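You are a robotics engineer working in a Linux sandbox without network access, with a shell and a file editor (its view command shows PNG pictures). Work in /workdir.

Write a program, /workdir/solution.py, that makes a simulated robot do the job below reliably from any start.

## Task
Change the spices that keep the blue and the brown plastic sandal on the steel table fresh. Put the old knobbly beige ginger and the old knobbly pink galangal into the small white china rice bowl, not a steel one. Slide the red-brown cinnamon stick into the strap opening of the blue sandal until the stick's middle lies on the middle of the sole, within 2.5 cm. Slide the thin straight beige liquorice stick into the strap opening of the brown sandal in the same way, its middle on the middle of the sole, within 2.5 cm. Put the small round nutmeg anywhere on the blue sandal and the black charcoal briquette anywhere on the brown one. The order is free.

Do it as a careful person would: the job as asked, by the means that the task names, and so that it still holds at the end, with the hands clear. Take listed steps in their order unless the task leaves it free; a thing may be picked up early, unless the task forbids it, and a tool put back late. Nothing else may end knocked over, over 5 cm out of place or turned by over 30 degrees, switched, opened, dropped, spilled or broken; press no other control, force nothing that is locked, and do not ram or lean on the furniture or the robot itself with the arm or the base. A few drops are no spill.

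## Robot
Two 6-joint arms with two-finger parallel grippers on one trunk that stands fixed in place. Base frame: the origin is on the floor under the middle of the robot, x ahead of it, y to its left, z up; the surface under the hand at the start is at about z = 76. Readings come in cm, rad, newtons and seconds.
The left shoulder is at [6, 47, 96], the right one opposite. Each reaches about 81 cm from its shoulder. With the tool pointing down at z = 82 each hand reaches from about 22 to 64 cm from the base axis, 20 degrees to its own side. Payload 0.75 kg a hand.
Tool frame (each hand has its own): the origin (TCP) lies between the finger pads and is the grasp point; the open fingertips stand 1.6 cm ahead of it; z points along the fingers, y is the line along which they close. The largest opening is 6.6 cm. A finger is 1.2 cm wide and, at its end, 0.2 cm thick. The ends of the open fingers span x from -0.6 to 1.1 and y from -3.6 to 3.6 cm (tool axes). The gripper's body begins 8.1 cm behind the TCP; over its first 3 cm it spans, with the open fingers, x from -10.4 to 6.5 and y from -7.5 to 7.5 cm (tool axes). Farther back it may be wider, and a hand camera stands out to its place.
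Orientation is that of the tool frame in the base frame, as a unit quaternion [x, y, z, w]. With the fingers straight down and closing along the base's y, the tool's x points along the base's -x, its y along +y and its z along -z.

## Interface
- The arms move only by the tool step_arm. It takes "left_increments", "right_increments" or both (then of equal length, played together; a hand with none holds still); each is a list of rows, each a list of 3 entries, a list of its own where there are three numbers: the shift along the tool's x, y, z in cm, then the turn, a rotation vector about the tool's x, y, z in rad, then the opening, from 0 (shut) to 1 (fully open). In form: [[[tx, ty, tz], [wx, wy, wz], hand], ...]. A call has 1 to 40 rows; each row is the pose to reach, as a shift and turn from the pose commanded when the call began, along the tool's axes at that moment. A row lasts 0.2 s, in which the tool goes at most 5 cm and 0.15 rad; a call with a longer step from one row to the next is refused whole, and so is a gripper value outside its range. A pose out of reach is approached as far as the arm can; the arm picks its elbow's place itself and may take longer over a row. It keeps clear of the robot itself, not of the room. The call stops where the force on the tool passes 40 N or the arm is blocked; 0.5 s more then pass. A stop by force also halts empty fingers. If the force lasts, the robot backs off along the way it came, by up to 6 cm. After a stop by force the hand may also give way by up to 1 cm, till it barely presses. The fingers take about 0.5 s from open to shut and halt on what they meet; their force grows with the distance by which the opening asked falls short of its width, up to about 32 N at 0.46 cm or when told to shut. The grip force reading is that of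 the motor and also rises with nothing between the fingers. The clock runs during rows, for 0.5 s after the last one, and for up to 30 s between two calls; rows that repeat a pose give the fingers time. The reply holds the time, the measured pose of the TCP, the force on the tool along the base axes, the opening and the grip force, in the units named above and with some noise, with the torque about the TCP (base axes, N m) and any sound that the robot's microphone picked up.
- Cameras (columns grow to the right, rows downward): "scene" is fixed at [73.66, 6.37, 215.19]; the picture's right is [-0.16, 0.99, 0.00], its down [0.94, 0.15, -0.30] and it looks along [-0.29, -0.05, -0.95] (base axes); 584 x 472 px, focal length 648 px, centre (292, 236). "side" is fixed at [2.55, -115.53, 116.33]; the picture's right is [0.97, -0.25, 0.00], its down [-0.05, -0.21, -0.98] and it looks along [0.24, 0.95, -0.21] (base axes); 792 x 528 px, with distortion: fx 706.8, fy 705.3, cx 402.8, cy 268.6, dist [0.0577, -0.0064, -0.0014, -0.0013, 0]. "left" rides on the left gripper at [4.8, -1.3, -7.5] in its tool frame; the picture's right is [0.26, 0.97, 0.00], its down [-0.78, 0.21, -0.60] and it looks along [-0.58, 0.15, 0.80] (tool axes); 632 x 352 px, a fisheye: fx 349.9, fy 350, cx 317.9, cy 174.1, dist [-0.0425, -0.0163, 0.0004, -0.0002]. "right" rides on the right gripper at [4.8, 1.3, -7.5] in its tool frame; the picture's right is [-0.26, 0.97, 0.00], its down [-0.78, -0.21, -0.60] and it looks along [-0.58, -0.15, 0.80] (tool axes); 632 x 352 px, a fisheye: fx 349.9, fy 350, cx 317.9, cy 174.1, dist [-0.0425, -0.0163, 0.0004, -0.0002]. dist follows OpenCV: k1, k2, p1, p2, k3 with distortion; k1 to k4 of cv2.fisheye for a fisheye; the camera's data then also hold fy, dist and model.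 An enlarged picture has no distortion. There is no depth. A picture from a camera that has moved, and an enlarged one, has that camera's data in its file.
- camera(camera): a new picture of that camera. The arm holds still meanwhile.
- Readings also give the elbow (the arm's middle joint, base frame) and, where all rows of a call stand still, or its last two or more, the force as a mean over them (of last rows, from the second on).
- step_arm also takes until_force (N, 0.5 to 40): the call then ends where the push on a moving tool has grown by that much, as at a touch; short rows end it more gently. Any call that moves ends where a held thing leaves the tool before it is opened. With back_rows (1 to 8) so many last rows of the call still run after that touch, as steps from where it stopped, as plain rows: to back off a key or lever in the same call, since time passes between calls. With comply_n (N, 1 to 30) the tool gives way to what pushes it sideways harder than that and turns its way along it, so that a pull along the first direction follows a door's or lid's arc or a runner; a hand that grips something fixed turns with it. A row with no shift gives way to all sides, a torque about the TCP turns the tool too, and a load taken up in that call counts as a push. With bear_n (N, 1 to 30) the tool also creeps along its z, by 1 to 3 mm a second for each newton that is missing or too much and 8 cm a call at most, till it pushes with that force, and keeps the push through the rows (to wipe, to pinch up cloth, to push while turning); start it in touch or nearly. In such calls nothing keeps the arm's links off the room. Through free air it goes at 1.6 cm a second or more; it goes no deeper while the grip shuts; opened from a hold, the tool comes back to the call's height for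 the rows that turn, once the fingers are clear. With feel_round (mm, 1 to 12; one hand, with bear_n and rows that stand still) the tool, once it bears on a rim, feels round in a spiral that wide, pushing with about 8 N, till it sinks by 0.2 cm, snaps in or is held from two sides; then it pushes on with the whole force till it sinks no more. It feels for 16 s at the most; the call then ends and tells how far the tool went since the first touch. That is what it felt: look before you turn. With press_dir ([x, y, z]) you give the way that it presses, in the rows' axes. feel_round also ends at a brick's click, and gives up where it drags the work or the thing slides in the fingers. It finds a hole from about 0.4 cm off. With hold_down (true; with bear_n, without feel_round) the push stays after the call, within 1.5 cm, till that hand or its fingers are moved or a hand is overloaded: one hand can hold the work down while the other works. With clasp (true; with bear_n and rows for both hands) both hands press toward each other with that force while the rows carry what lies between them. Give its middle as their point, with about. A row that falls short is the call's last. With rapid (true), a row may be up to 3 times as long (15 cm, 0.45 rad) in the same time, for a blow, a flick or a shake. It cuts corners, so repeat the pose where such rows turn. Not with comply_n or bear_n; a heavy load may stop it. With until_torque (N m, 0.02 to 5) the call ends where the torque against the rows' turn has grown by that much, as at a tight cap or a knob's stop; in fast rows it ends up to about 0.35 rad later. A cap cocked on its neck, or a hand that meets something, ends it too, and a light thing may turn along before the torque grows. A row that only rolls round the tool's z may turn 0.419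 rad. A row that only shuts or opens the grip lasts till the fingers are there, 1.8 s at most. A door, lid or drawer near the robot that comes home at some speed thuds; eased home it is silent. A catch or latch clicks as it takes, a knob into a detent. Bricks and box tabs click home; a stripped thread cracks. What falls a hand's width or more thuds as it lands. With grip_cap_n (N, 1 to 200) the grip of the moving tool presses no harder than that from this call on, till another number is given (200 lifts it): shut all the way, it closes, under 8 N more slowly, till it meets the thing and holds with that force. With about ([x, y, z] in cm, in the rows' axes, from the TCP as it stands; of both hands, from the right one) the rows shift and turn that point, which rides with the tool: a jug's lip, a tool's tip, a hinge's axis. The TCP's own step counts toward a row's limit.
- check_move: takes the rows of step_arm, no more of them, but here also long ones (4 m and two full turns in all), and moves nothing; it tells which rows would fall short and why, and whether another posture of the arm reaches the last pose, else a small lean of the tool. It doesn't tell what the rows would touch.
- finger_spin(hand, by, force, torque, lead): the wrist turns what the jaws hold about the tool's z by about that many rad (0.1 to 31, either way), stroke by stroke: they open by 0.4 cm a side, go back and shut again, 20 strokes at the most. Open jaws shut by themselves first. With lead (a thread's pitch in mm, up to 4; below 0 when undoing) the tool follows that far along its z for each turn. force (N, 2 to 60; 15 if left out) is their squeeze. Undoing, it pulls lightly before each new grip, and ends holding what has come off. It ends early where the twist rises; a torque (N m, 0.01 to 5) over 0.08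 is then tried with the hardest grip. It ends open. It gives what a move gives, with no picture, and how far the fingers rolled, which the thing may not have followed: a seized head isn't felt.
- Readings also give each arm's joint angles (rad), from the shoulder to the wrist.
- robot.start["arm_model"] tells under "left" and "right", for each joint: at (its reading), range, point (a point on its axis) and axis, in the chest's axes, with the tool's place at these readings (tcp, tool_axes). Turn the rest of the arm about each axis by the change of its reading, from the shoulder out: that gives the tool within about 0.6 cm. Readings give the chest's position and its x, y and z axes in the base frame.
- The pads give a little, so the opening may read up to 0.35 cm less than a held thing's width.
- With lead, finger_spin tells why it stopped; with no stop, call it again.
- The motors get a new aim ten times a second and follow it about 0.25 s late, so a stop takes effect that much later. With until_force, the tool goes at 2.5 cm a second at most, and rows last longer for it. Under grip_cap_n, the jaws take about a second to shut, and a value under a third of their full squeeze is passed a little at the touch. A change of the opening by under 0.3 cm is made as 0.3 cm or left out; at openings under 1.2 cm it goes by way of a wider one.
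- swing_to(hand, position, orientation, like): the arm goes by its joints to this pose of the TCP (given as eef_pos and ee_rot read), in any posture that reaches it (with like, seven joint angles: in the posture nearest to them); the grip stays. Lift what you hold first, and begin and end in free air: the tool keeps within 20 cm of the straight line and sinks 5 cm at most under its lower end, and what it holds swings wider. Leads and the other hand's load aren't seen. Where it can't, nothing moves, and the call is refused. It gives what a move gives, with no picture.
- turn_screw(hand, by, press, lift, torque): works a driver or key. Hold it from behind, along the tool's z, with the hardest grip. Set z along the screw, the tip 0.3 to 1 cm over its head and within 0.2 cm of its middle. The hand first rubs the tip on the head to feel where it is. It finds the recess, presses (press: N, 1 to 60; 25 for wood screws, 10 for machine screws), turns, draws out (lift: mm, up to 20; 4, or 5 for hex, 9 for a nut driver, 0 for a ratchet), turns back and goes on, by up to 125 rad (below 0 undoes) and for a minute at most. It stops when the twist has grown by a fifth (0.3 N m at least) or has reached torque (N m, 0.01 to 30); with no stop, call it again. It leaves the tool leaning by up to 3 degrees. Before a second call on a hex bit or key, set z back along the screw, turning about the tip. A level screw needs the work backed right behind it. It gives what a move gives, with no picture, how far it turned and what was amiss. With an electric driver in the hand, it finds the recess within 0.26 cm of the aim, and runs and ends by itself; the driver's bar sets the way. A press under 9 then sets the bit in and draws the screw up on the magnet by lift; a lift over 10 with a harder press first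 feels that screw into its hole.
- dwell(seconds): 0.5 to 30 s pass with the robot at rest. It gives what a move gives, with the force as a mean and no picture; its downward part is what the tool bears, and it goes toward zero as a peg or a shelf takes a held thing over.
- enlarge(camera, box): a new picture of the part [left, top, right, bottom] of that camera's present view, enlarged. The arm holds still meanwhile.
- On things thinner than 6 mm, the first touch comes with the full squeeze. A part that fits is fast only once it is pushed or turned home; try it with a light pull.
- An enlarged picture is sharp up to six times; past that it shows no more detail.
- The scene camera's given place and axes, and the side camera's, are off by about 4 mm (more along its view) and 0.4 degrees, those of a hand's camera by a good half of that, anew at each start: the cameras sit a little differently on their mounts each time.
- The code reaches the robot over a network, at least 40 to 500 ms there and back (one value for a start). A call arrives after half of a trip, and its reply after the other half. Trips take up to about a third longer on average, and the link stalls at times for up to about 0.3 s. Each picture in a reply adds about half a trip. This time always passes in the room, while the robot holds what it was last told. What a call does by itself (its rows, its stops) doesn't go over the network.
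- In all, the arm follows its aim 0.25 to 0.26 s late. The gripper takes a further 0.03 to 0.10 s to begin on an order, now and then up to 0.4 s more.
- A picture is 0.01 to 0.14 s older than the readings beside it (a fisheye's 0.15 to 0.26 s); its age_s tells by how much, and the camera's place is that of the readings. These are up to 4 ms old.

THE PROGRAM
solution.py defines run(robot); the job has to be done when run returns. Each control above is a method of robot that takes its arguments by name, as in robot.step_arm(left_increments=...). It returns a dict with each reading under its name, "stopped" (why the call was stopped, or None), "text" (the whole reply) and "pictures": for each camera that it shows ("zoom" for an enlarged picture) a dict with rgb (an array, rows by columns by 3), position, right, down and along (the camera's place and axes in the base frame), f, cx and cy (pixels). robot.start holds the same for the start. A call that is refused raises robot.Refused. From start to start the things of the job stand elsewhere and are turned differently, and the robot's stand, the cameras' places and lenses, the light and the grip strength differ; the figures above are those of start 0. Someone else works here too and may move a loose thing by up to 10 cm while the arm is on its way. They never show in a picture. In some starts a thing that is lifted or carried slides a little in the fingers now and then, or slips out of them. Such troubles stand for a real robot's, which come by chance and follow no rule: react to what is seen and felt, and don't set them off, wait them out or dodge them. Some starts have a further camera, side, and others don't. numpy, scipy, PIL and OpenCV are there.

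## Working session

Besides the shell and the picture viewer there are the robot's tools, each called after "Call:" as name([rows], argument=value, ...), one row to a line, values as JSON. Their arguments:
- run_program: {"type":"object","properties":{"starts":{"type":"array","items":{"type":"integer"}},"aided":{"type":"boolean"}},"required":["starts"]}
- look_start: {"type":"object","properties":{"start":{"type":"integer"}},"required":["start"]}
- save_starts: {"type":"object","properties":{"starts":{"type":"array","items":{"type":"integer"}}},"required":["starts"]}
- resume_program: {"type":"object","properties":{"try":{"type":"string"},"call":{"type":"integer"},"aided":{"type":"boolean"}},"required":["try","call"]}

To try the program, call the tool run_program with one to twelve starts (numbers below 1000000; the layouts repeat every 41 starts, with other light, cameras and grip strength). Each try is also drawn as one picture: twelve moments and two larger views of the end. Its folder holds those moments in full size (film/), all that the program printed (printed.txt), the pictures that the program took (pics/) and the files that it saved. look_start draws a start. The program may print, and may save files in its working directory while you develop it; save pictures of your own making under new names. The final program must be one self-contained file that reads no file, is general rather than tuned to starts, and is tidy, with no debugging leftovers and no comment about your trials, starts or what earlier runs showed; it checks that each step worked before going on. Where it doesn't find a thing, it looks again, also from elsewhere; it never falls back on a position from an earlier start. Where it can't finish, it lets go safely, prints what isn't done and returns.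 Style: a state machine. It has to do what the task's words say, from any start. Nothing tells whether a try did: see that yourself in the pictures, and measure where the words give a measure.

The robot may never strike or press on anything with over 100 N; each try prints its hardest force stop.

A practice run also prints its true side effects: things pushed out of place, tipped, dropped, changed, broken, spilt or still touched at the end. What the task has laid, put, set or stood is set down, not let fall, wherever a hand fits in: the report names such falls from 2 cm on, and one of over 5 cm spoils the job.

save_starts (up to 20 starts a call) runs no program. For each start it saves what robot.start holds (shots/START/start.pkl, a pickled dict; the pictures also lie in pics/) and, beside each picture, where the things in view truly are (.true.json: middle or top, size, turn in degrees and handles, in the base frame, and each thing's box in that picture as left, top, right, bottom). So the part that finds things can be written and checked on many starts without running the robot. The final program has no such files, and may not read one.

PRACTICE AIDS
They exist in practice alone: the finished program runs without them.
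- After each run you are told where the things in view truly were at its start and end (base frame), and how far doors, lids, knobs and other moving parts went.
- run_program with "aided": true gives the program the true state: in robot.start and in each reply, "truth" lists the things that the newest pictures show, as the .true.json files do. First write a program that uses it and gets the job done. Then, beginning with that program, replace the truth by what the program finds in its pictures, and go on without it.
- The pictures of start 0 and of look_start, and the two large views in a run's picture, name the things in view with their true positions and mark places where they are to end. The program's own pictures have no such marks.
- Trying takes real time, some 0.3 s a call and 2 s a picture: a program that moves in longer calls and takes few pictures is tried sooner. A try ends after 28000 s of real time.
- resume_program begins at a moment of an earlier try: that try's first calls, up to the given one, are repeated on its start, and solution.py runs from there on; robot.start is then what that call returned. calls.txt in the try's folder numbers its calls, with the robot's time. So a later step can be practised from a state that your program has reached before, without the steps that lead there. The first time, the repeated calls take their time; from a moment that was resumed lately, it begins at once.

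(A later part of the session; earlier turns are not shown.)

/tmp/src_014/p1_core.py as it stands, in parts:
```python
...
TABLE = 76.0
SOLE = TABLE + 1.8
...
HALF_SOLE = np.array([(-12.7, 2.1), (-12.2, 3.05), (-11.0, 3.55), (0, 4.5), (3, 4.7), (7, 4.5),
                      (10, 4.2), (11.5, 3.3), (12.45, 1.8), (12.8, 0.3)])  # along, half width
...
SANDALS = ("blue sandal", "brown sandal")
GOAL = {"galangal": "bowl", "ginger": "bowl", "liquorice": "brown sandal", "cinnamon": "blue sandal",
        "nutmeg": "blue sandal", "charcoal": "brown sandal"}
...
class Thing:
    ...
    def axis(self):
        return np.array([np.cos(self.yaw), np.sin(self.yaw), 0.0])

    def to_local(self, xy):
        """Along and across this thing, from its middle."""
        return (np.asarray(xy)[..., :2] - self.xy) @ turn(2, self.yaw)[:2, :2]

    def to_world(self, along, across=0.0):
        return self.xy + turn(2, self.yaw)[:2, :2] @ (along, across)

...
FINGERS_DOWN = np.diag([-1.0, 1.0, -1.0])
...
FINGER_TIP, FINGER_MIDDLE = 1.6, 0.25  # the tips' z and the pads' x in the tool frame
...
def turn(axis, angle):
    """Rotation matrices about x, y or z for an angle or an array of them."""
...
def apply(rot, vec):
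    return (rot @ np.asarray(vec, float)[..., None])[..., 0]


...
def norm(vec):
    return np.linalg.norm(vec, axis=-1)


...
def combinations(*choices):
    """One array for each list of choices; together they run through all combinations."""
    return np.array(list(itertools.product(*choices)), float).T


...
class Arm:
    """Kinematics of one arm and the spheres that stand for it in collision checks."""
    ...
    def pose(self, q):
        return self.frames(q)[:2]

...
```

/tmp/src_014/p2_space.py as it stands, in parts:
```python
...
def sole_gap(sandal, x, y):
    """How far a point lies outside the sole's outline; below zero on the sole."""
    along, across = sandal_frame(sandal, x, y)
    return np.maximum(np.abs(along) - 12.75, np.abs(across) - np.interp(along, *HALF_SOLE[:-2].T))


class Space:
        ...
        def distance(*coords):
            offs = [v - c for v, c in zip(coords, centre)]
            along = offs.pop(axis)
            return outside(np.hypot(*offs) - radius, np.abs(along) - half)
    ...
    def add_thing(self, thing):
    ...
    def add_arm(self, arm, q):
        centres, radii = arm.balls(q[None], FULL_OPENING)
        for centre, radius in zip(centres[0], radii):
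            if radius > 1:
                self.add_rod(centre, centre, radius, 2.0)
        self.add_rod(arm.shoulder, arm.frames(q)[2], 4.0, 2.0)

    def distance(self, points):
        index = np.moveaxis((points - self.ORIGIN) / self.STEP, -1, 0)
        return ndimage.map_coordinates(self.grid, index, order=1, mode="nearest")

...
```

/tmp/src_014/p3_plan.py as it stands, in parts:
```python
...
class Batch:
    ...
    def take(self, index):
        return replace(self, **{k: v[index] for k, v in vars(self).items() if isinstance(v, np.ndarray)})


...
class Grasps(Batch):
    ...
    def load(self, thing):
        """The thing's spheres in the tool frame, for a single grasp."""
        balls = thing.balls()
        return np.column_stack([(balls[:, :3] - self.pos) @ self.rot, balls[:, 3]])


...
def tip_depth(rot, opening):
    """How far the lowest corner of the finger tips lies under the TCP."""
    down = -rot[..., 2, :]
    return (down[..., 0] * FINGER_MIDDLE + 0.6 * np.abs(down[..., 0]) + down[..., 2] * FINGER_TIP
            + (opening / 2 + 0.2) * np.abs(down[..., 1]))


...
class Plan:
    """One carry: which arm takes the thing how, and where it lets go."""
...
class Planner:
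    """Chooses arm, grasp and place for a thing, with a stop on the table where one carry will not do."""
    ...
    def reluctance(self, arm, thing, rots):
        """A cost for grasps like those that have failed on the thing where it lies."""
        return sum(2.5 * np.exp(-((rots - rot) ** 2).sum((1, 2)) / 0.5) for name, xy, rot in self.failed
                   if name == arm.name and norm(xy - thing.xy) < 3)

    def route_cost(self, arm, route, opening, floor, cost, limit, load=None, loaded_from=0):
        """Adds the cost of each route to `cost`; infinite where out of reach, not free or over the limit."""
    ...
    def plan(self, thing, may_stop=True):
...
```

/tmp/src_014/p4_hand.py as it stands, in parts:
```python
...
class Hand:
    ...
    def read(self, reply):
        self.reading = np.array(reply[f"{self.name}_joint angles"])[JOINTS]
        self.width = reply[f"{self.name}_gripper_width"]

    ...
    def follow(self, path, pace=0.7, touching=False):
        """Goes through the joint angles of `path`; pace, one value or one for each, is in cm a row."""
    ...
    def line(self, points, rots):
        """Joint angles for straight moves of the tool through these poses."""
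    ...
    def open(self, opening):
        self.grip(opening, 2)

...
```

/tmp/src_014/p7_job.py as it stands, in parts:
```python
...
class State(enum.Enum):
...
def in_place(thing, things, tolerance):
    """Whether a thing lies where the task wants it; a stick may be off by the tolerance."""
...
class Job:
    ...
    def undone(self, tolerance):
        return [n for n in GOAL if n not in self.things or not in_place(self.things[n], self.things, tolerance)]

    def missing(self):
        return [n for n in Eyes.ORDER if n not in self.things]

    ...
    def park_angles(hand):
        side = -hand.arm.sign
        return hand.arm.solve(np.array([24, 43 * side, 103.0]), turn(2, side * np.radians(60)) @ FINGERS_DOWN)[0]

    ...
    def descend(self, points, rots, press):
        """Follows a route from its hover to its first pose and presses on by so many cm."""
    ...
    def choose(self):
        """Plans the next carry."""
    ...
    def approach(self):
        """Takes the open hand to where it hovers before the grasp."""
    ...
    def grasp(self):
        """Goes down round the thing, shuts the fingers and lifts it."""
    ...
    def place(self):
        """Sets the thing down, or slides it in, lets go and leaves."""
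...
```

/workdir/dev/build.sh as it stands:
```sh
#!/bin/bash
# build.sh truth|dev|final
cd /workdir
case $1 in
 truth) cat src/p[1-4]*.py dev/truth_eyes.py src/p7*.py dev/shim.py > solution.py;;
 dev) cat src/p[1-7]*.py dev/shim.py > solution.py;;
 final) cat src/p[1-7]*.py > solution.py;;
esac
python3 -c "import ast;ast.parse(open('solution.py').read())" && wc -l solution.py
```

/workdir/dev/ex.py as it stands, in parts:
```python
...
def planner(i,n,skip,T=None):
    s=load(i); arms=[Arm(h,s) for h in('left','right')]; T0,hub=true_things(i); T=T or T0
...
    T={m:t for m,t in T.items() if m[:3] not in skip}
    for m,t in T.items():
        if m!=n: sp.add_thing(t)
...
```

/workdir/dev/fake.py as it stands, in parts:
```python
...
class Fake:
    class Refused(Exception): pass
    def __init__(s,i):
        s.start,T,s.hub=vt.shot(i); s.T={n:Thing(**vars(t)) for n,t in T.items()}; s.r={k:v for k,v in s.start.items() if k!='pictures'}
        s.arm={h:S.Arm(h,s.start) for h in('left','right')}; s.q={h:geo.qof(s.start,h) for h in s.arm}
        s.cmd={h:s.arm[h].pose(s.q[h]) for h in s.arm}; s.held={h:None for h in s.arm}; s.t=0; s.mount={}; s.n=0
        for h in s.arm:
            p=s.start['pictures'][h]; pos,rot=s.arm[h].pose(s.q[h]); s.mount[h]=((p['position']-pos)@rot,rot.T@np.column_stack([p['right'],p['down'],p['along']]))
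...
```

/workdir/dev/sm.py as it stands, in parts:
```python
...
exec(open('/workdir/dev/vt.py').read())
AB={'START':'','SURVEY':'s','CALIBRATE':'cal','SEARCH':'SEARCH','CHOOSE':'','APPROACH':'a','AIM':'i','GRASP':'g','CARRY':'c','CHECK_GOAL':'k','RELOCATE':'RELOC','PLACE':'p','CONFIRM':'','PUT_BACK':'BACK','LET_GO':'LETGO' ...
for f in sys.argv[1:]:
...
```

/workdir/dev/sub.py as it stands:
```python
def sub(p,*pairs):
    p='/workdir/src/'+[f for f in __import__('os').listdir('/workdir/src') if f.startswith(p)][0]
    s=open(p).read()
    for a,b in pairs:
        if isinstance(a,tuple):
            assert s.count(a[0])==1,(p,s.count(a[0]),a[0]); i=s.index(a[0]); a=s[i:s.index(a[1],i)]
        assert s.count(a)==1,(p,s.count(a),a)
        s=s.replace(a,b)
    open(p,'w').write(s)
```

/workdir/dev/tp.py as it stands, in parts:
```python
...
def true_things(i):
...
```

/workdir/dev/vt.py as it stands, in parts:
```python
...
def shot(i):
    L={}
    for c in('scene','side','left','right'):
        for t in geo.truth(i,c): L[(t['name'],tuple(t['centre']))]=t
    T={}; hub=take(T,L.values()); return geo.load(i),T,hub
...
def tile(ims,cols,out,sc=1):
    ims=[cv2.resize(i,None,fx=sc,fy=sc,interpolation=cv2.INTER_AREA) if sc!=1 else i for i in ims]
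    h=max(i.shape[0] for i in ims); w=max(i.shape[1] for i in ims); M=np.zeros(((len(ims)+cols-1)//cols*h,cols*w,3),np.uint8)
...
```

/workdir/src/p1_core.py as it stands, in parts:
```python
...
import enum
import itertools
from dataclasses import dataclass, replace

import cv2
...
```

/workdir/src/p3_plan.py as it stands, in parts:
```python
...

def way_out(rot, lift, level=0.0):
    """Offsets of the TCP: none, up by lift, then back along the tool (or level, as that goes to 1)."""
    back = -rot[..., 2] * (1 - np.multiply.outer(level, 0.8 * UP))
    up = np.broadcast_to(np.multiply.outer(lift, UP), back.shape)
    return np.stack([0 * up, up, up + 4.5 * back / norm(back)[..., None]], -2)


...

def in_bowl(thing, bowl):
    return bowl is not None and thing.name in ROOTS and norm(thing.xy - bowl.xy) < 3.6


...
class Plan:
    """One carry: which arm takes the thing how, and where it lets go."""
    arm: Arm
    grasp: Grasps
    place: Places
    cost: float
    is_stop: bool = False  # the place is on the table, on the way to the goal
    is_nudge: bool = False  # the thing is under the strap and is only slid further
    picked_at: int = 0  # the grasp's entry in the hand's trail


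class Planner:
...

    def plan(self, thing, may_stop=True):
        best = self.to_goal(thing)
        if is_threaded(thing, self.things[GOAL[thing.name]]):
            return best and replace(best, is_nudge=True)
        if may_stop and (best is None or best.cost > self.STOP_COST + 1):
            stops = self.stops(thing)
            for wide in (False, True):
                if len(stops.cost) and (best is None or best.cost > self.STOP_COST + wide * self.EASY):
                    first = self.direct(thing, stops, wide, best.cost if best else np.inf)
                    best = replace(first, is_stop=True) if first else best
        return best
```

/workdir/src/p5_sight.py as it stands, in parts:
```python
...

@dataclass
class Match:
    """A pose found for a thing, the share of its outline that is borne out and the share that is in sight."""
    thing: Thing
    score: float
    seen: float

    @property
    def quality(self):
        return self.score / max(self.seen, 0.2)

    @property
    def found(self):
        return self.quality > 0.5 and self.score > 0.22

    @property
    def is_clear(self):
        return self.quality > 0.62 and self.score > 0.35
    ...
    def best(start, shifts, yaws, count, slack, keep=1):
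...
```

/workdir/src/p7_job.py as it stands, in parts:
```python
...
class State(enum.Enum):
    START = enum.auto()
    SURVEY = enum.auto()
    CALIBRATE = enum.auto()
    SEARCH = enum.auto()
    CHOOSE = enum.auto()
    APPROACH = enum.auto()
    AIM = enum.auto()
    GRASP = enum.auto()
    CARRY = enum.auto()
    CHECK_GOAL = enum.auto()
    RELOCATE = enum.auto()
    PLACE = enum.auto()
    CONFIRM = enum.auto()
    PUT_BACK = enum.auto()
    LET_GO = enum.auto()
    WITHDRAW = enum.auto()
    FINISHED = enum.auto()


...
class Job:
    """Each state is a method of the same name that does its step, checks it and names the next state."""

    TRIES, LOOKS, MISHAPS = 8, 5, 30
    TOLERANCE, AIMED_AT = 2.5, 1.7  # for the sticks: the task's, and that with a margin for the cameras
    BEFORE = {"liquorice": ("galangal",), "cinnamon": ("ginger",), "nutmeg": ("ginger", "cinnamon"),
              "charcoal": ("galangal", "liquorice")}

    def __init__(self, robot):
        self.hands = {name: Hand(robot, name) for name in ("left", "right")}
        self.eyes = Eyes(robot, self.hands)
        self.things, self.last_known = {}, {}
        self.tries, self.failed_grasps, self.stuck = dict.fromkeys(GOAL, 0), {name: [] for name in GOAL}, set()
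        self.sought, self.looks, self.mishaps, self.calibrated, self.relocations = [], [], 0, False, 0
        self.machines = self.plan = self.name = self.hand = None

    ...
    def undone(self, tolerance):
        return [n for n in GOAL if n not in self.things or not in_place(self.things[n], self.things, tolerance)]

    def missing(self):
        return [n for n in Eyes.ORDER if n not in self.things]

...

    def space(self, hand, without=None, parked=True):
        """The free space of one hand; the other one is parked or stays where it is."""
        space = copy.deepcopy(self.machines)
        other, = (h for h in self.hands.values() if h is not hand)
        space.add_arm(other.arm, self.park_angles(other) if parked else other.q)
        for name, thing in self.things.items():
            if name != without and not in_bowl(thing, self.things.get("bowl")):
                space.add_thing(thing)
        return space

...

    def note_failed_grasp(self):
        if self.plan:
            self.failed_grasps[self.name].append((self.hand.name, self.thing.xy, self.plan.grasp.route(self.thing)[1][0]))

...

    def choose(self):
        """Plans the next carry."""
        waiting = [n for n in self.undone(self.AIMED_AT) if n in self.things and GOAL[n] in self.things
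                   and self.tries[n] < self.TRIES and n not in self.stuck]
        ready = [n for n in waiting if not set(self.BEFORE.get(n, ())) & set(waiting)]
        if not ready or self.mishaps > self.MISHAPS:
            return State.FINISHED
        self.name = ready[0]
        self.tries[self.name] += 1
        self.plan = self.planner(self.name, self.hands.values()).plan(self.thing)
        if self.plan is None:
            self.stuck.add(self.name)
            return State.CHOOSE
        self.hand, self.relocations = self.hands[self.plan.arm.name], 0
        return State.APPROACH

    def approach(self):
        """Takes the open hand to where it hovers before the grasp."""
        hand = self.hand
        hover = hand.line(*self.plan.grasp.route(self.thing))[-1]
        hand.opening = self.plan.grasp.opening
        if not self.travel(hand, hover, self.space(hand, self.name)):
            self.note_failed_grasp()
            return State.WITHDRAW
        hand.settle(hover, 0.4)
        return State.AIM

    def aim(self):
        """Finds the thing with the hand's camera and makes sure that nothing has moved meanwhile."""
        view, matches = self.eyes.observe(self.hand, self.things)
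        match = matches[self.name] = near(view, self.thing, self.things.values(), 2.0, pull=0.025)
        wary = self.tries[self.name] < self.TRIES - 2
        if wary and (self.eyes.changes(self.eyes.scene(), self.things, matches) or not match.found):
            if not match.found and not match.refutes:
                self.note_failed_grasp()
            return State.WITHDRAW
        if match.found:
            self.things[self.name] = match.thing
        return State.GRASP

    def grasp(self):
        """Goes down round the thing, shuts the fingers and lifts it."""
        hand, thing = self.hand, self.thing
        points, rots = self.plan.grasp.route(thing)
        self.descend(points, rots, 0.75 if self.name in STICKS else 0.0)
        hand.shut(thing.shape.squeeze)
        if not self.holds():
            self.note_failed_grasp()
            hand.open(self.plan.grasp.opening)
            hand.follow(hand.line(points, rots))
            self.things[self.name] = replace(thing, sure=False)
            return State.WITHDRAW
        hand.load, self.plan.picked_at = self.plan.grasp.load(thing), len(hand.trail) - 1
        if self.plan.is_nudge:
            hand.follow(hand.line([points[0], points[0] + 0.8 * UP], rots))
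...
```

```bash
cd /workdir; cat dev/tp.py dev/ex.py dev/lim.py; ls shots/9/pics; python - <<'E'
exec(open('/workdir/dev/vt.py').read())
s,T,hub=shot(9); print(hub)
for n,t in T.items(): print(n,t.xy,round(np.degrees(t.yaw)))
ims=[cv2.imread('/workdir/shots/9/pics/000_%s.png'%c) for c in('scene','side') if os.path.exists('/workdir/shots/9/pics/000_%s.png'%c)]
tile(ims,2,'/workdir/view/a.png',1)
E
```

```text
import sys,time,pickle,json
exec(open('/workdir/src/p1_core.py').read()+open('/workdir/src/p2_space.py').read()+open('/workdir/src/p3_plan.py').read())
sys.path.insert(0,'/workdir/dev')
from geo import load, truth
np.set_printoptions(precision=2,suppress=True,linewidth=200)
NAMES={'ginger piece':'ginger','galangal piece':'galangal','cinnamon piece':'cinnamon','liquorice piece':'liquorice','nutmeg':'nutmeg','charcoal briquette':'charcoal','green-flowered rice bowl':'bowl'}
def true_things(i):
    L={}
    for c in('scene','side','left','right'):
        for t in truth(i,c): L[(t['name'],tuple(t['centre']))]=t
    T={};sand=[]
    for t in L.values():
        x,y,_=t['centre']
        if t['name'] in NAMES: T[NAMES[t['name']]]=Thing(NAMES[t['name']],x,y,np.radians(t['yaw']),t['foot_top_z'][0])
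        if t['name']=='plastic sandal': sand.append(t)
        if t['name']=='sugar cane press wheel': hub=np.array([t['pivot'][0],t['pivot'][1]-1.2])
    for n,r in(('blue sandal','ginger'),('brown sandal','galangal')):
        t=min(sand,key=lambda t:norm(T[r].xy-t['centre'][:2])); T[n]=Thing(n,*t['centre'][:2],np.radians(t['yaw']))
    return T,hub
def park(arm):
    rot=turn(2,-arm.sign*np.radians(60))@FINGERS_DOWN
    return arm.solve(np.array([24,-arm.sign*43,103.]),rot)[0]
def way(a,w,hub):
    p=a.pose(w)[0]; e=p[:,0]-hub[0]+35; far=np.minimum(norm(p-p[0]),norm(p-p[-1]))>10
    L=norm(np.diff(p,axis=0)).sum()
    return ''.join([' e%.0f'%e[far].min() if far.any() and e[far].min()<4 else '',' z%.0f'%(p[:,2].max()-TABLE) if p[:,2].max()>TABLE+18 else '',' L%.0f'%L if L>1.6*norm(p[0]-p[-1])+20 else ''])
if __name__=='__main__':
  for i in map(int,sys.argv[1:]):
    s=load(i); arms=[Arm(h,s) for h in('left','right')]; T,hub=true_things(i)
    t0=time.time(); fixed=Space(hub[0]-35); fixed.add_machine(PRESS,hub); fixed.add_machine(SHAVER,hub+(-3,-59.3)); fixed.add_machine({'boxes':[PLATFORM]},(0,0))
    base={}
    for a,b in(arms,arms[::-1]):
        sp=copy.deepcopy(fixed); sp.add_arm(b,park(b)); base[a.name]=sp
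    out=[]
    for n in GOAL:
        for k in range(3):
            spaces={}
            for a in arms:
                sp=copy.deepcopy(base[a.name])
                for m,t in T.items():
                    if m!=n and not(m in ROOTS and in_bowl(t,T['bowl'])): sp.add_thing(t)
                spaces[a.name]=sp
            P=Planner(arms,spaces,T).plan(T[n],k==0)
            if P is None: out.append(n[:3]+':NONE'); break
            g=P.grasp; a=P.arm; sp=spaces[a.name]; r0=g.route(T[n]); r1=P.place.route(T[n],g)
            q0=a.solve(*r0)[0]; q1=a.solve(*r1)[0]
            w=Wayfinder(sp,a,g.opening).find(park(a),q0[-1]); w2=Wayfinder(sp,a,T[n].shape.width,g.load(T[n])).find(q0[-1],q1[-1])
            room=min(sp.clearance(a,q0,g.opening,None,T[n].floor).min(),sp.clearance(a,q1,release_opening(T[n]),None,P.place.floor).min())
            Q=P.place.rot; c=P.place.pos
            out.append('%s:%s%.1f/t%d/%.1f%s'%(n[:3],a.name[0],P.cost,np.degrees(np.arccos(-r0[1][0,2,2])),room,('' if w is not None else ' NOWAY1')+(' NOWAY2' if w2 is None else way(a,w2,hub))))
            T[n]=replace(T[n],x=c[0],y=c[1],yaw=np.arctan2(Q[1,0],Q[0,0]),floor=P.place.floor)
            if not P.is_stop: break
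    print(i,' '.join(out),'%.0fs'%(time.time()-t0),flush=True)
"""Explains one plan: ex.py start:name[:skip,skip] ..."""
import sys; sys.path.insert(0,'/workdir/dev')
from lim import *
def planner(i,n,skip,T=None):
    s=load(i); arms=[Arm(h,s) for h in('left','right')]; T0,hub=true_things(i); T=T or T0
    sp=Space(hub[0]-35); sp.add_machine(PRESS,hub); sp.add_machine(SHAVER,hub+SHAVER_FROM_WHEEL)
    T={m:t for m,t in T.items() if m[:3] not in skip}
    for m,t in T.items():
        if m!=n: sp.add_thing(t)
    return Planner(arms,{'left':sp,'right':sp},T),T,hub
if __name__=='__main__':
  for a in sys.argv[1:]:
    i,n,*skip=a.split(':'); i=int(i); n=[m for m in GOAL if m.startswith(n)][0]; skip=skip[0].split(',') if skip else []
    pl,T,hub=planner(i,n,skip); P=pl.plan(T[n]); print(a,P and (P.arm.name,round(P.cost,1),P.is_stop))
    if not P: continue
    Q=parts(T,hub,[n]); g=P.grasp
    if n in STICKS:
        pts,rots=P.place.route(T[n],g); G=T[GOAL[n]]
        print('   along %.1f nose_up'%G.to_local(P.place.pos)[0],np.degrees(P.place.nose_up).round(),'roll %d yaw %d'%(np.degrees(np.arcsin(P.place.rot[2,1])),np.degrees(wrap(np.arctan2(P.place.rot[1,0],P.place.rot[0,0])-G.yaw))),'grip',g.anchor[0],'cost g %.1f p %.1f'%(g.cost,P.place.cost)); op=release_opening(T[n])
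    else: pts,rots=g.route(T[n]); op=g.opening; print('   skew %d grip %.1f open %.1f cost %.1f'%(np.degrees(g.skew),g.anchor[0],op,g.cost))
    q=P.arm.solve(pts,rots)[0]
    for k in range(len(q)): print('   t%d strain %.1f'%(np.degrees(np.arccos(-rots[k,2,2])),P.arm.strain(q[k])),explain(P.arm,q[k],op,Q))
import sys; sys.path.insert(0,'/workdir/dev')
from tp import *
def parts(T,hub,skip):
    P={}
    for k,items in PRESS.items():
        for j,it in enumerate(items):
            sp=Space(hub[0]-35); sp.add_machine({k:[it]},hub); P['press %s%d'%(k,j)]=sp
    sp=Space(hub[0]-35); sp.add_machine(SHAVER,hub+(-3,-59.3)); P['shaver']=sp
    for m,t in T.items():
        if m not in skip: sp=Space(hub[0]-35); sp.add_thing(t); P[m]=sp
    return P
def explain(arm,q,opening,P,load=None):
    pts,r=arm.balls(q[None],opening,load); o=[]
    for k,sp in P.items():
        d=sp.distance(pts)[0]-r; j=np.argmin(d)
        if d[j]<1.5: o.append('%s %.1f@%d/%d'%(k,d[j],j,len(r)))
    d=pts[0,12:,2]-TABLE-r[12:]; 
    return ', '.join(o)+' table %.1f self %.1f'%(d.min(),arm.self_clearance(q[None])[0])+' q '+str(q.round(2))
if __name__=='__main__':
  for i,n,skip in((9,'galangal',[]),(9,'galangal',['charcoal']),(12,'galangal',[]),(6,'galangal',[]),(5,'galangal',[]),(14,'ginger',[])):
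    s=load(i); arms=[Arm(h,s) for h in('left','right')]; T,hub=true_things(i); skip=skip+[n]
    sp=Space(hub[0]-35); sp.add_machine(PRESS,hub); sp.add_machine(SHAVER,hub+(-3,-59.3))
    for m,t in T.items():
        if m not in skip: sp.add_thing(t)
    P=parts(T,hub,skip); G=grasps_for(T[n],True)
    for arm in arms:
        pts,rots=G.route(T[n]); q,ok=arm.solve(pts,rots)
        idx=np.flatnonzero(ok[:,0])
        if not len(idx): print(i,n,arm.name,'no reach'); continue
        room=sp.clearance(arm,q[idx,0],G.opening[idx],None,SOLE); k=idx[np.argmax(room)]
        print(i,n,skip,arm.name,len(idx),'room %.1f'%room.max(),'tilt %.0f skew %.0f along %.1f ok %s'%(np.degrees(np.arccos(-rots[k,0,2,2])),np.degrees(G.skew[k]),G.anchor[k,0],ok[k]),explain(arm,q[k,0],G.opening[k],P))
  a=arms[0]; print(a.shoulder,a.upper,a.fore,a.hand,a.kink,a.low,a.high)
000_left.json
000_left.png
000_left.true.json
000_right.json
000_right.png
000_right.true.json
000_scene.json
000_scene.png
000_scene.true.json
000_side.json
000_side.png
000_side.true.json
[61.4 15.3]
ginger [ 47.3 -22.3] -171
bowl [34.  18.3] 168
galangal [64.   2.3] 3
cinnamon [ 36.2 -32.4] -180
liquorice [ 31.1 -11.5] 180
nutmeg [ 30.7 -18.1] 73
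charcoal [54.6 11.6] -41
blue sandal [ 54.4 -21.2] 9
brown sandal [56.8  1.6] -177
```

View /workdir/view/a.png

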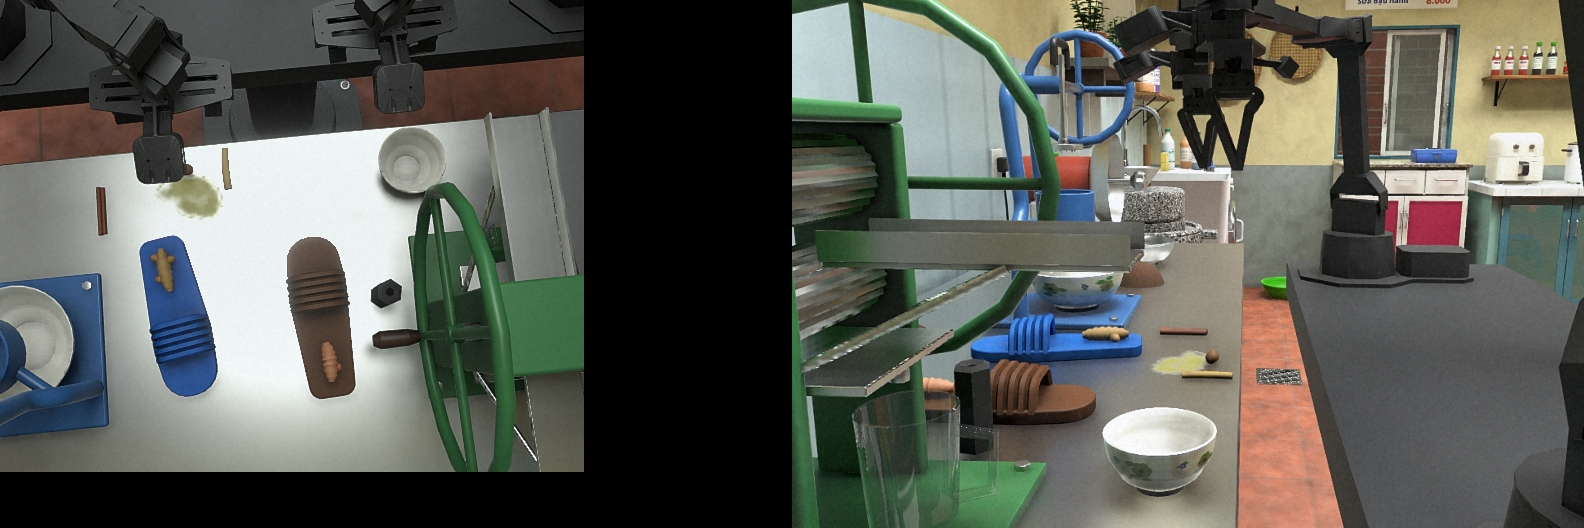

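```bash
cd /workdir; cat > /tmp/d9.py <<'E'
import sys; sys.path.insert(0,'/workdir/dev')
from ex import *
T0,hub=true_things(9)
for d in (0,2,4,6,8,10):
    T=dict(T0); s=T['brown sandal']; o=''
    for n in('brown sandal','galangal'):
        x,y=T[n].xy+d*s.axis[:2]; T[n]=replace(T[n],x=x,y=y)
    for n,skip in(('galangal',[]),('liquorice',['gal']),('charcoal',['gal'])):
        t=time.time(); pl,TT,hub=planner(9,n,skip,T); P=pl.plan(TT[n]); o+=' %s %s %.0fs'%(n[:3],P and (P.arm.name[0],round(float(P.cost),1),P.is_stop,s.to_local(P.place.pos).round(1).tolist()),time.time()-t)
    print(d,o,flush=True)
a=Arm('left',load(9)); print(a.upper,a.fore,a.hand)
E
python /tmp/d9.py
```

```text
0  gal None 2s liq ('r', 12.0, False, [-1.0, -0.0]) 17s cha ('l', 7.2, False, [9.8, -0.0]) 1s
2  gal ('r', 18.7, True, [20.2, 5.1]) 2s liq ('r', 8.7, False, [1.6, 0.0]) 18s cha ('l', 7.2, False, [11.8, -0.0]) 1s
4  gal ('r', 14.1, True, [24.8, 6.3]) 2s liq ('r', 6.2, False, [3.5, -0.0]) 6s cha ('l', 6.1, False, [-3.4, -0.0]) 1s
6  gal ('r', 10.9, True, [24.5, 1.8]) 3s liq ('r', 4.9, False, [5.5, -0.0]) 2s cha ('l', 5.6, False, [-2.4, -0.0]) 1s
8  gal ('l', 6.9, False, [21.9, -17.9]) 2s liq ('r', 4.0, False, [7.6, -0.0]) 1s cha ('l', 5.6, False, [-0.4, -0.0]) 1s
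10  gal ('l', 4.4, False, [21.9, -17.9]) 1s liq ('r', 2.9, False, [9.7, -0.0]) 1s cha ('l', 4.7, False, [1.6, 0.0]) 0s
30.5858055313245 30.000351664605535 19.97074109791622
```

```bash
cd /workdir; rm -rf /tmp/src_015; cp -r src /tmp/src_015; python - <<'E'
exec(open('/workdir/dev/sub.py').read())
sub('p3',
('''def way_out(rot, lift, level=0.0):''','''@dataclass
class Shoves(Batch):
    """Tool poses, in a sandal's frame, in which both finger tips press on its sole to slide it lengthwise."""
    pos: np.ndarray
    rot: np.ndarray
    cost: np.ndarray
    opening: float

    def route(self, sandal):
        """TCP points and tool axes from the touch out to the hover."""
        heading = turn(2, sandal.yaw)
        rot = heading @ self.rot
        points = (np.append(sandal.xy, SOLE) + apply(heading, self.pos))[..., None, :] + way_out(rot, 1.5)
        return points, np.broadcast_to(rot[..., None, :, :], points.shape + (3,))


def way_out(rot, lift, level=0.0):'''),
('''def in_bowl(thing, bowl):''','''def shoves_for(opening=3.6):
    along, spin, pitch = combinations((10.2, -3, -9.5), np.radians(range(0, 360, 15)), np.radians(range(-40, 41, 10)))
    rot = turn(2, spin) @ turn(1, pitch) @ FINGERS_DOWN
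    pos = np.outer(along, (1, 0, 0)) - apply(rot, (FINGER_MIDDLE, 0, FINGER_TIP))
    pos[:, 2] = tip_depth(rot, opening)
    return Shoves(pos, rot, 4 * pitch ** 2 + np.sin(spin) ** 2, opening)


def shoved(things, sandal, way):
    """All things as they should lie once a sandal, with what is on it, has slid so far toward its toe."""
    dx, dy, _ = way * sandal.axis
    return {name: replace(t, x=t.x + dx, y=t.y + dy, sure=False) if sole_gap(sandal, t.x, t.y) < 0 else t
            for name, t in things.items()}


def in_bowl(thing, bowl):'''),
('''    """One carry: which arm takes the thing how, and where it lets go."""
    arm: Arm
    grasp: Grasps
''','''    """One carry: which arm takes the thing how, and where it lets go; or one shove of a sandal."""
    arm: Arm
    grasp: Grasps | Shoves
'''),
('''    picked_at: int = 0  # the grasp's entry in the hand's trail
''','''    picked_at: int = 0  # the grasp's entry in the hand's trail
    way: float = 0.0  # how far a sandal is shoved toward its toe
'''),
('''    def plan(self, thing, may_stop=True):''','''    def has_room_to_slide(self, sandal, way):
        """Whether the sandal's leading end stays on bare table."""
        end = HALF_SOLE[HALF_SOLE[:, 0] * np.sign(way) > 10.5]
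        x, y = np.transpose([sandal.to_world(along + step, side * across) for along, across in end
                             for side in (-1, 0, 1) for step in np.linspace(np.sign(way), way, 8)])
        points = np.column_stack([x, y, np.full(len(x), TABLE + 0.5)])
        return all(space.distance(points).min() > 0 and x.min() > space.table_edge + 1
                   and all(sole_gap(s, x, y).min() > 0 for s in space.sandals if s.name != sandal.name)
                   for space in self.spaces.values())

    def shove(self, sandal, way, after):
        """The best way to slide a sandal so far toward its toe, or None; `after` is the planner for its end."""
        shoves, plans = shoves_for(), []
        for arm in self.arms if self.has_room_to_slide(sandal, way) else ():
            cost = shoves.cost + self.reluctance(arm, sandal, shoves.route(sandal)[1][:, 0])
            for planner in (self, after):
                cost = planner.route_cost(arm, shoves.route(planner.things[sandal.name]), shoves.opening, SOLE, cost, np.inf)
            if np.isfinite(cost.min()):
                plans.append(Plan(arm, shoves.take(np.argmin(cost)), None, cost.min(), way=way))
        return min(plans, key=lambda plan: plan.cost, default=None)

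    def plan(self, thing):'''),
('if may_stop and (best is None or best.cost > self.STOP_COST + 1):','if best is None or best.cost > self.STOP_COST + 1:'))
sub('p7',
('''    GRASP = enum.auto()
''','''    SHOVE = enum.auto()
    GRASP = enum.auto()
'''),
('''    CHOOSE = enum.auto()
''','''    CHOOSE = enum.auto()
    MAKE_REACHABLE = enum.auto()
'''),
(('    BEFORE = {','    def __init__'),'''    HARD = 15.0  # the cost of a carry from which its sandal is rather drawn nearer, and later pushed back
    BEFORE = {"liquorice": ("galangal",), "brown sandal": ("galangal", "liquorice"),
              "charcoal": ("galangal", "liquorice", "brown sandal"),
              "cinnamon": ("ginger",), "blue sandal": ("ginger", "cinnamon"),
              "nutmeg": ("ginger", "cinnamon", "blue sandal")}

'''),
('''        self.things, self.last_known = {}, {}
        self.tries, self.failed_grasps, self.stuck = dict.fromkeys(GOAL, 0), {name: [] for name in GOAL}, set()
''','''        self.things, self.last_known, self.homes = {}, {}, {}
        self.tries, self.failed_grasps, self.stuck = Counter(), defaultdict(list), set()
'''),
('''        return [n for n in GOAL if n not in self.things or not in_place(self.things[n], self.things, tolerance)]
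''','''        """The sandals that are yet to be pushed back, and the things that are not in place."""
        return [n for n, home in self.homes.items() if n not in self.things or norm(self.things[n].xy - home) > 2 * tolerance] \\
            + [n for n in GOAL if n not in self.things or not in_place(self.things[n], self.things, tolerance)]
'''),
(('    def space(self, hand','    def note_failed_grasp'),'''    def space(self, hand, without=None, parked=True, things=None):
        """The free space of one hand, without the thing it is to carry; the other one is parked or stays where it is."""
        space, things = copy.deepcopy(self.machines), things or self.things
        other, = (h for h in self.hands.values() if h is not hand)
        space.add_arm(other.arm, self.park_angles(other) if parked else other.q)
        for name, thing in things.items():
            if (name != without or name in SANDALS) and not in_bowl(thing, things.get("bowl")):
                space.add_thing(thing)
        return space

    def planner(self, name, hands=None, things=None):
        hands, things = hands or self.hands.values(), things or self.things
        return Planner([h.arm for h in hands], {h.name: self.space(h, name, things=things) for h in hands}, things,
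                       self.failed_grasps[name])

    def plan_shove(self, sandal, way):
        after = self.planner(sandal.name, things=shoved(self.things, sandal, way))
        return self.planner(sandal.name).shove(sandal, way, after)

    def adopt(self, plan):
        """Goes on with a plan; without one, the chosen thing waits till something else has changed."""
        if plan is None:
            self.stuck.add(self.name)
            return State.CHOOSE
        self.plan, self.hand, self.relocations = plan, self.hands[plan.arm.name], 0
        return State.APPROACH

'''),
(('    def choose(self):','    def approach(self):'),'''    def choose(self):
        """Plans the next carry, or the push that takes a sandal back to its place."""
        waiting = [n for n in self.undone(self.AIMED_AT) if n in self.things and GOAL.get(n, n) in self.things
                   and self.tries[n] < self.TRIES and n not in self.stuck]
        ready = [n for n in waiting if not set(self.BEFORE.get(n, ())) & set(waiting)]
        if not ready or self.mishaps > self.MISHAPS:
            return State.FINISHED
        self.name = ready[0]
        self.tries[self.name] += 1
        if self.name in SANDALS:
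            return self.adopt(self.plan_shove(self.thing, self.thing.to_local(self.homes[self.name])[0]))
        self.plan = self.planner(self.name).plan(self.thing)
        return self.adopt(self.plan) if self.plan and self.plan.cost < self.HARD else State.MAKE_REACHABLE

    def make_reachable(self):
        """Plans to draw a sandal toward the robot, if that makes a hard carry from it or to it much easier."""
        for sandal in (self.things[n] for n in SANDALS if n in self.things and self.name in self.BEFORE[n]):
            home = sandal.to_local(self.homes.get(sandal.name, sandal.xy))[0]
            for way in home - np.sign(sandal.axis[0]) * np.array([9.5, 7.0, 4.5]):
                shove = abs(way) > 3 and self.plan_shove(sandal, way)
                after = shoved(self.things, sandal, way)
                eased = shove and self.planner(self.name, things=after).plan(after[self.name])
                if eased and (self.plan is None or eased.cost < self.plan.cost - 4):
                    self.name = sandal.name
                    return self.adopt(shove)
        return self.adopt(self.plan)

'''),
('''            self.things[self.name] = match.thing
        return State.GRASP

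''','''            self.things[self.name] = match.thing
        return State.SHOVE if self.name in SANDALS else State.GRASP

    def shove(self):
        """Presses the finger tips lightly on a sandal's sole and slides it along its length."""
        hand, sandal = self.hand, self.thing
        (points, rots), way = self.plan.grasp.route(sandal), self.plan.way * sandal.axis
        self.homes.setdefault(self.name, sandal.xy)
        self.descend(points, rots, 1.0)
        pressed = np.append(points[0, :2], hand.pose[0][2] - 0.8)
        hand.follow(hand.line([pressed, pressed + way], rots), 0.5, touching=True)
        self.things = shoved(self.things, sandal, self.plan.way)
        hand.follow(hand.line(points + way, rots))
        self.stuck.clear()
        return State.WITHDRAW

'''))
sub('p1',('import itertools\n','import itertools\nfrom collections import Counter, defaultdict\n'))
E
sed -i 's/\.plan(T\[n\],k==0)/.plan(T[n])/' dev/tp.py
sed -i "s/'NUDGE':'n'/'SHOVE':'SHOVE','MAKE_REACHABLE':'REACH'/" dev/sm.py
dev/build.sh dev; cat dev/fake.py | head -80
```

```text
2246 solution.py
"""A kinematic stand-in for the robot with a crude renderer, to catch plain coding errors.
usage: fake.py start [move=name:dx:dy@state#count] [slip=name] [hide=name]"""
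import sys,os,pickle,json
sys.path.insert(0,'/workdir/dev'); sys.path.insert(0,'/workdir')
import numpy as np, geo, cv2, solution as S
from solution import *
from scipy.spatial.transform import Rotation as R
import vt
COL={'blue sandal':(40,80,150),'brown sandal':(110,75,55),'ginger':(190,150,85),'liquorice':(190,160,95),'galangal':(190,120,90),'cinnamon':(140,70,40),'nutmeg':(130,100,70),'charcoal':(40,40,40),'bowl':(225,220,205)}
OPT=dict(a.split('=') for a in sys.argv[2:])
class Fake:
    class Refused(Exception): pass
    def __init__(s,i):
        s.start,T,s.hub=vt.shot(i); s.T={n:Thing(**vars(t)) for n,t in T.items()}; s.r={k:v for k,v in s.start.items() if k!='pictures'}
        s.arm={h:S.Arm(h,s.start) for h in('left','right')}; s.q={h:geo.qof(s.start,h) for h in s.arm}
        s.cmd={h:s.arm[h].pose(s.q[h]) for h in s.arm}; s.held={h:None for h in s.arm}; s.t=0; s.mount={}; s.n=0
        for h in s.arm:
            p=s.start['pictures'][h]; pos,rot=s.arm[h].pose(s.q[h]); s.mount[h]=((p['position']-pos)@rot,rot.T@np.column_stack([p['right'],p['down'],p['along']]))
    def render(s,cam,box=None):
        p=dict(s.start['pictures'][cam]); p.pop('model',None)
        if box: k=3; p.update(f=p['f']*k,cx=(p['cx']-box[0])*k,cy=(p['cy']-box[1])*k)
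        if cam!='scene':
            pos,rot=s.arm[cam].pose(s.q[cam]); A=rot@s.mount[cam][1]; p.update(position=pos+rot@s.mount[cam][0],right=A[:,0],down=A[:,1],along=A[:,2],f=300)
        v=View(p); img=np.full(v.rgb.shape,(170,168,162),np.uint8); L=[]
        def put(h,c): img[v.cover([h])>0]=c
        for h in machine_hulls(PRESS,s.hub,0)[:1]: put(h,(40,130,50))
        for h in machine_hulls(SHAVER,s.hub+SHAVER_FROM_WHEEL,0)[:1]: put(h,(40,90,150))
        for n in SANDALS+('bowl',)+tuple(GOAL):
            if OPT.get('hide')==n and cam=='scene' and not s.n: continue
            put(hull_of(s.T[n]),COL[n])
            if n=='bowl': put(circle(24)*2.3+(*s.T[n].xy,76.6),(250,250,245))
            if n=='liquorice' or n=='cinnamon':
                for m in SANDALS: t=s.T[m]; put(STRAP@turn(2,t.yaw).T+(t.x,t.y,0),np.array(COL[m])*.8)
        for h in machine_hulls(PRESS,s.hub,0)[1:-1]: put(h,(40,130,50))
        for h in machine_hulls(SHAVER,s.hub+SHAVER_FROM_WHEEL,0)[1:]: put(h,(40,90,150))
        rim=np.roll(circle(48),2,1)*17+(*s.hub,WHEEL_HEIGHT)
        for a,b in zip(rim,np.roll(rim,1,0)): put(globes([a,b],1.0),(40,130,50))
        for h,a in s.arm.items():
            for hh in arm_hulls(a,s.q[h],s.r[h+'_gripper_width'],None,h!=cam): c=hh.mean(0); put(c+(hh-c)*.85,(50,50,50))
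        p['rgb']=img; return p
    def camera(s,camera): return {'pictures':{camera:s.render(camera)}}
    def enlarge(s,camera,box): return {'pictures':{'zoom':s.render(camera,box)}}
    def swing_to(s,hand,position,orientation,like):
        s.cmd[hand]=(np.array(position),R.from_quat(orientation).as_matrix()); return dict(s.r)
    def step_arm(s,grip_cap_n=None,**k):
        (key,rows),=k.items(); h=key.split('_')[0]; p0,R0=s.cmd[h]; pp,Rp=p0,R0; assert 1<=len(rows)<=40
        st=sys._getframe(); state=None
        while st:
            if 'state' in st.f_locals and isinstance(st.f_locals['state'],State): state=st.f_locals['state'].name; job=st.f_locals['self']
            st=st.f_back
        if 'move' in OPT:
            n,dx,dy,when,who=OPT['move'].replace('_',' ').split(':')
            if state==when and job.name==who: t=s.T[n]; s.T[n]=replace(t,x=t.x+float(dx),y=t.y+float(dy)); del OPT['move']
        for d,w,g in rows:
            p,Q=p0+R0@d,R0@R.from_rotvec(w).as_matrix()
            if np.linalg.norm(p-pp)>5 or R.from_matrix(Rp.T@Q).magnitude()>0.15: raise s.Refused('long')
            pp,Rp=p,Q; qc=s.arm[h].solve(p,Q)[0]; lo,hi=np.radians([[-.1,-2.5,-.9,-.2,-.3,-.2],[.1,-.3,.1,.2,.1,.2]])
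            s.q[h]=qc-np.clip(qc-s.q[h],lo,hi); s.t+=.2
        s.cmd[h]=(p,Q); p,Q=s.arm[h].pose(s.q[h]); s.t+=.6; stopped=None
        if g==0 and not s.held[h]:
            t=min((s.T[n] for n in GOAL),key=lambda t:norm(t.centre-p))
            if norm(t.centre-p)<4.5: s.held[h]=(t.name,Q.T@(t.centre-p),Q.T@turn(2,t.yaw)); s.n+=t.name==OPT.get('hide')
        if s.held[h]:
            n,o,M=s.held[h]; c=p+Q@o; t=s.T[n]=replace(s.T[n],x=c[0],y=c[1],yaw=np.arctan2((Q@M)[1,0],(Q@M)[0,0]),floor=c[2]-s.T[n].shape.height/2)
            if OPT.get('slip')==n and state=='GRASP' and c[2]>80: del OPT['slip']; stopped='the held thing left the tool'; s.T[n]=t=replace(t,x=t.x-6,y=t.y+3,fallen=n=='charcoal')
            if OPT.get('bump')==n and state=='CARRY': del OPT['bump']; stopped='blocked'; s.cmd[h]=(p,Q)
            elif g>0 or stopped: s.held[h]=None; s.T[n]=replace(t,floor=floor_under(t,s.T.values()))
            if stopped: s.cmd[h]=(p,Q)
        s.r[h+'_gripper_width']=SHAPES[s.held[h][0]].width if s.held[h] else g*6.6
        s.r[h+'_joint angles']=np.insert(s.q[h],2,0); s.r['clock']=s.t
        return dict(s.r,stopped=stopped)
d='/tmp/fk%s'%sys.argv[1]; os.makedirs(d,exist_ok=True); os.chdir(d); F=Fake(int(sys.argv[1])); S.run(F)
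print({n:bool(in_place(F.T[n],F.T,2.5)) for n in GOAL})
```

```bash
cd /workdir; python - <<'E'
exec(open('/workdir/dev/sub.py').read())
sub('p7',
(('''        """The sandals that are yet to be pushed back''','    def missing(self)'),'''        """The sandals that are yet to be pushed back, and the things that are not in place."""
        sandals = [n for n in self.homes if n not in self.things or abs(self.way_home(n)) > 1.6 * tolerance]
        return sandals + [n for n in GOAL if n not in self.things or not in_place(self.things[n], self.things, tolerance)]

    def way_home(self, name):
        """How far toward its toe a sandal would have to slide to lie where it lay before it was drawn nearer."""
        return self.things[name].to_local(self.homes[name])[0] if name in self.homes else 0.0

'''),
('self.plan_shove(self.thing, self.thing.to_local(self.homes[self.name])[0])','self.plan_shove(self.thing, self.way_home(self.name))'),
('''            home = sandal.to_local(self.homes.get(sandal.name, sandal.xy))[0]
            for way in home - np.sign''','''            for way in self.way_home(sandal.name) - np.sign'''))
E
dev/build.sh dev
```

```text
2249 solution.py
```

Call:
run_program(starts=[9], aided=true)

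```text
start 9: the program ran to its end; ended at 1301 s after 477 calls; force stops 0; side effects: none; picture: runs/015_start9/film.png
truly, at the start (base frame, cm): ginger piece middle [47.3, -22.3, 78.8], turned -171.0 degrees; green-flowered rice bowl middle [34.0, 18.3, 78.8], turned 168.0 degrees; galangal piece middle [64.0, 2.3, 78.9], turned 3.0 degrees; cinnamon piece middle [36.2, -32.4, 76.5], turned -180.0 degrees; plastic sandal middle [54.4, -21.2, 79.0], turned 9.0 degrees; liquorice piece middle [31.1, -11.5, 76.5], turned 180.0 degrees; plastic sandal middle [56.8, 1.6, 79.0], turned -177.0 degrees; nutmeg middle [30.7, -18.1, 76.9], turned 73.0 degrees; charcoal briquette middle [54.6, 11.6, 80.5], turned -41.0 degrees; sugar cane press wheel middle [61.4, 15.0, 103.4], turned to 0.0 degrees (shut 0.0, open 360.0); sugar cane press upper roller middle [61.4, 28.0, 105.5], turned to 0.0 degrees (shut 0.0, open 360.0); ice shaver spiked plate middle [58.4, -44.0, 106.5], turned to 0.0 degrees (shut 0.0, open 360.0); sugar cane press lower roller middle [61.4, 28.0, 96.8], turned to -0.0 degrees (shut 0.0, open 360.0); glass mug middle [51.6, 28.0, 82.2], turned -180.0 degrees; ice shaver clamp middle [58.4, -44.0, 119.4], slid to 0.0 (shut 0.0, open 8.5)
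truly, at the end (base frame, cm): ginger piece middle [33.9, 17.8, 78.2], turned 65.0 degrees; green-flowered rice bowl middle [34.0, 18.3, 78.8], turned 168.0 degrees; galangal piece middle [63.2, 3.9, 78.9], turned 7.0 degrees; cinnamon piece middle [53.9, -21.2, 78.3], turned 10.0 degrees; plastic sandal middle [54.4, -21.5, 79.0], turned 10.0 degrees; liquorice piece middle [54.8, 3.1, 78.3], turned 9.0 degrees; plastic sandal middle [54.0, 2.5, 79.0], turned -170.0 degrees; nutmeg middle [46.5, -22.8, 78.7], turned 70.0 degrees; charcoal briquette middle [44.7, 0.5, 82.3], turned -75.0 degrees; ice shaver spiked plate middle [58.4, -44.0, 106.5], turned to 0.0 degrees (shut 0.0, open 360.0); ice shaver clamp middle [58.4, -44.0, 119.4], slid to 0.0 (shut 0.0, open 8.5); glass mug middle [51.6, 28.0, 82.2], turned -180.0 degrees; ice shaver wheel middle [58.4, -57.4, 116.0], turned to 0.0 degrees (shut 0.0, open 360.0); green-flowered soup bowl middle [56.9, -44.0, 81.1], turned 90.0 degrees; sugar cane press upper roller middle [61.4, 28.0, 105.5], turned to 0.0 degrees (shut 0.0, open 360.0); sugar cane press lower roller middle [61.4, 28.0, 96.8], turned to -0.0 degrees (shut 0.0, open 360.0)
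truly, parts that move: sugar cane press wheel turns from 0 (shut) to 360 (open) degrees: 0 at the start, 0 to 0 on the way, 0 at the end; sugar cane press upper roller turns from 0 (shut) to 360 (open) degrees: 0 at the start, 0 to 0 on the way, 0 at the end; ice shaver spiked plate turns from 0 (shut) to 360 (open) degrees: 0 at the start, 0 to 0 on the way, 0 at the end; sugar cane press lower roller turns from 0 (shut) to 360 (open) degrees: -0 at the start, -0 to -0 on the way, -0 at the end; ice shaver clamp slides from 0 (shut) to 85 (open) mm: 0 at the start, 0 to 0 on the way, 0 at the end; ice shaver wheel turns from 0 (shut) to 360 (open) degrees: 0 at the start, 0 to 0 on the way, 0 at the end
not done: galangal
```

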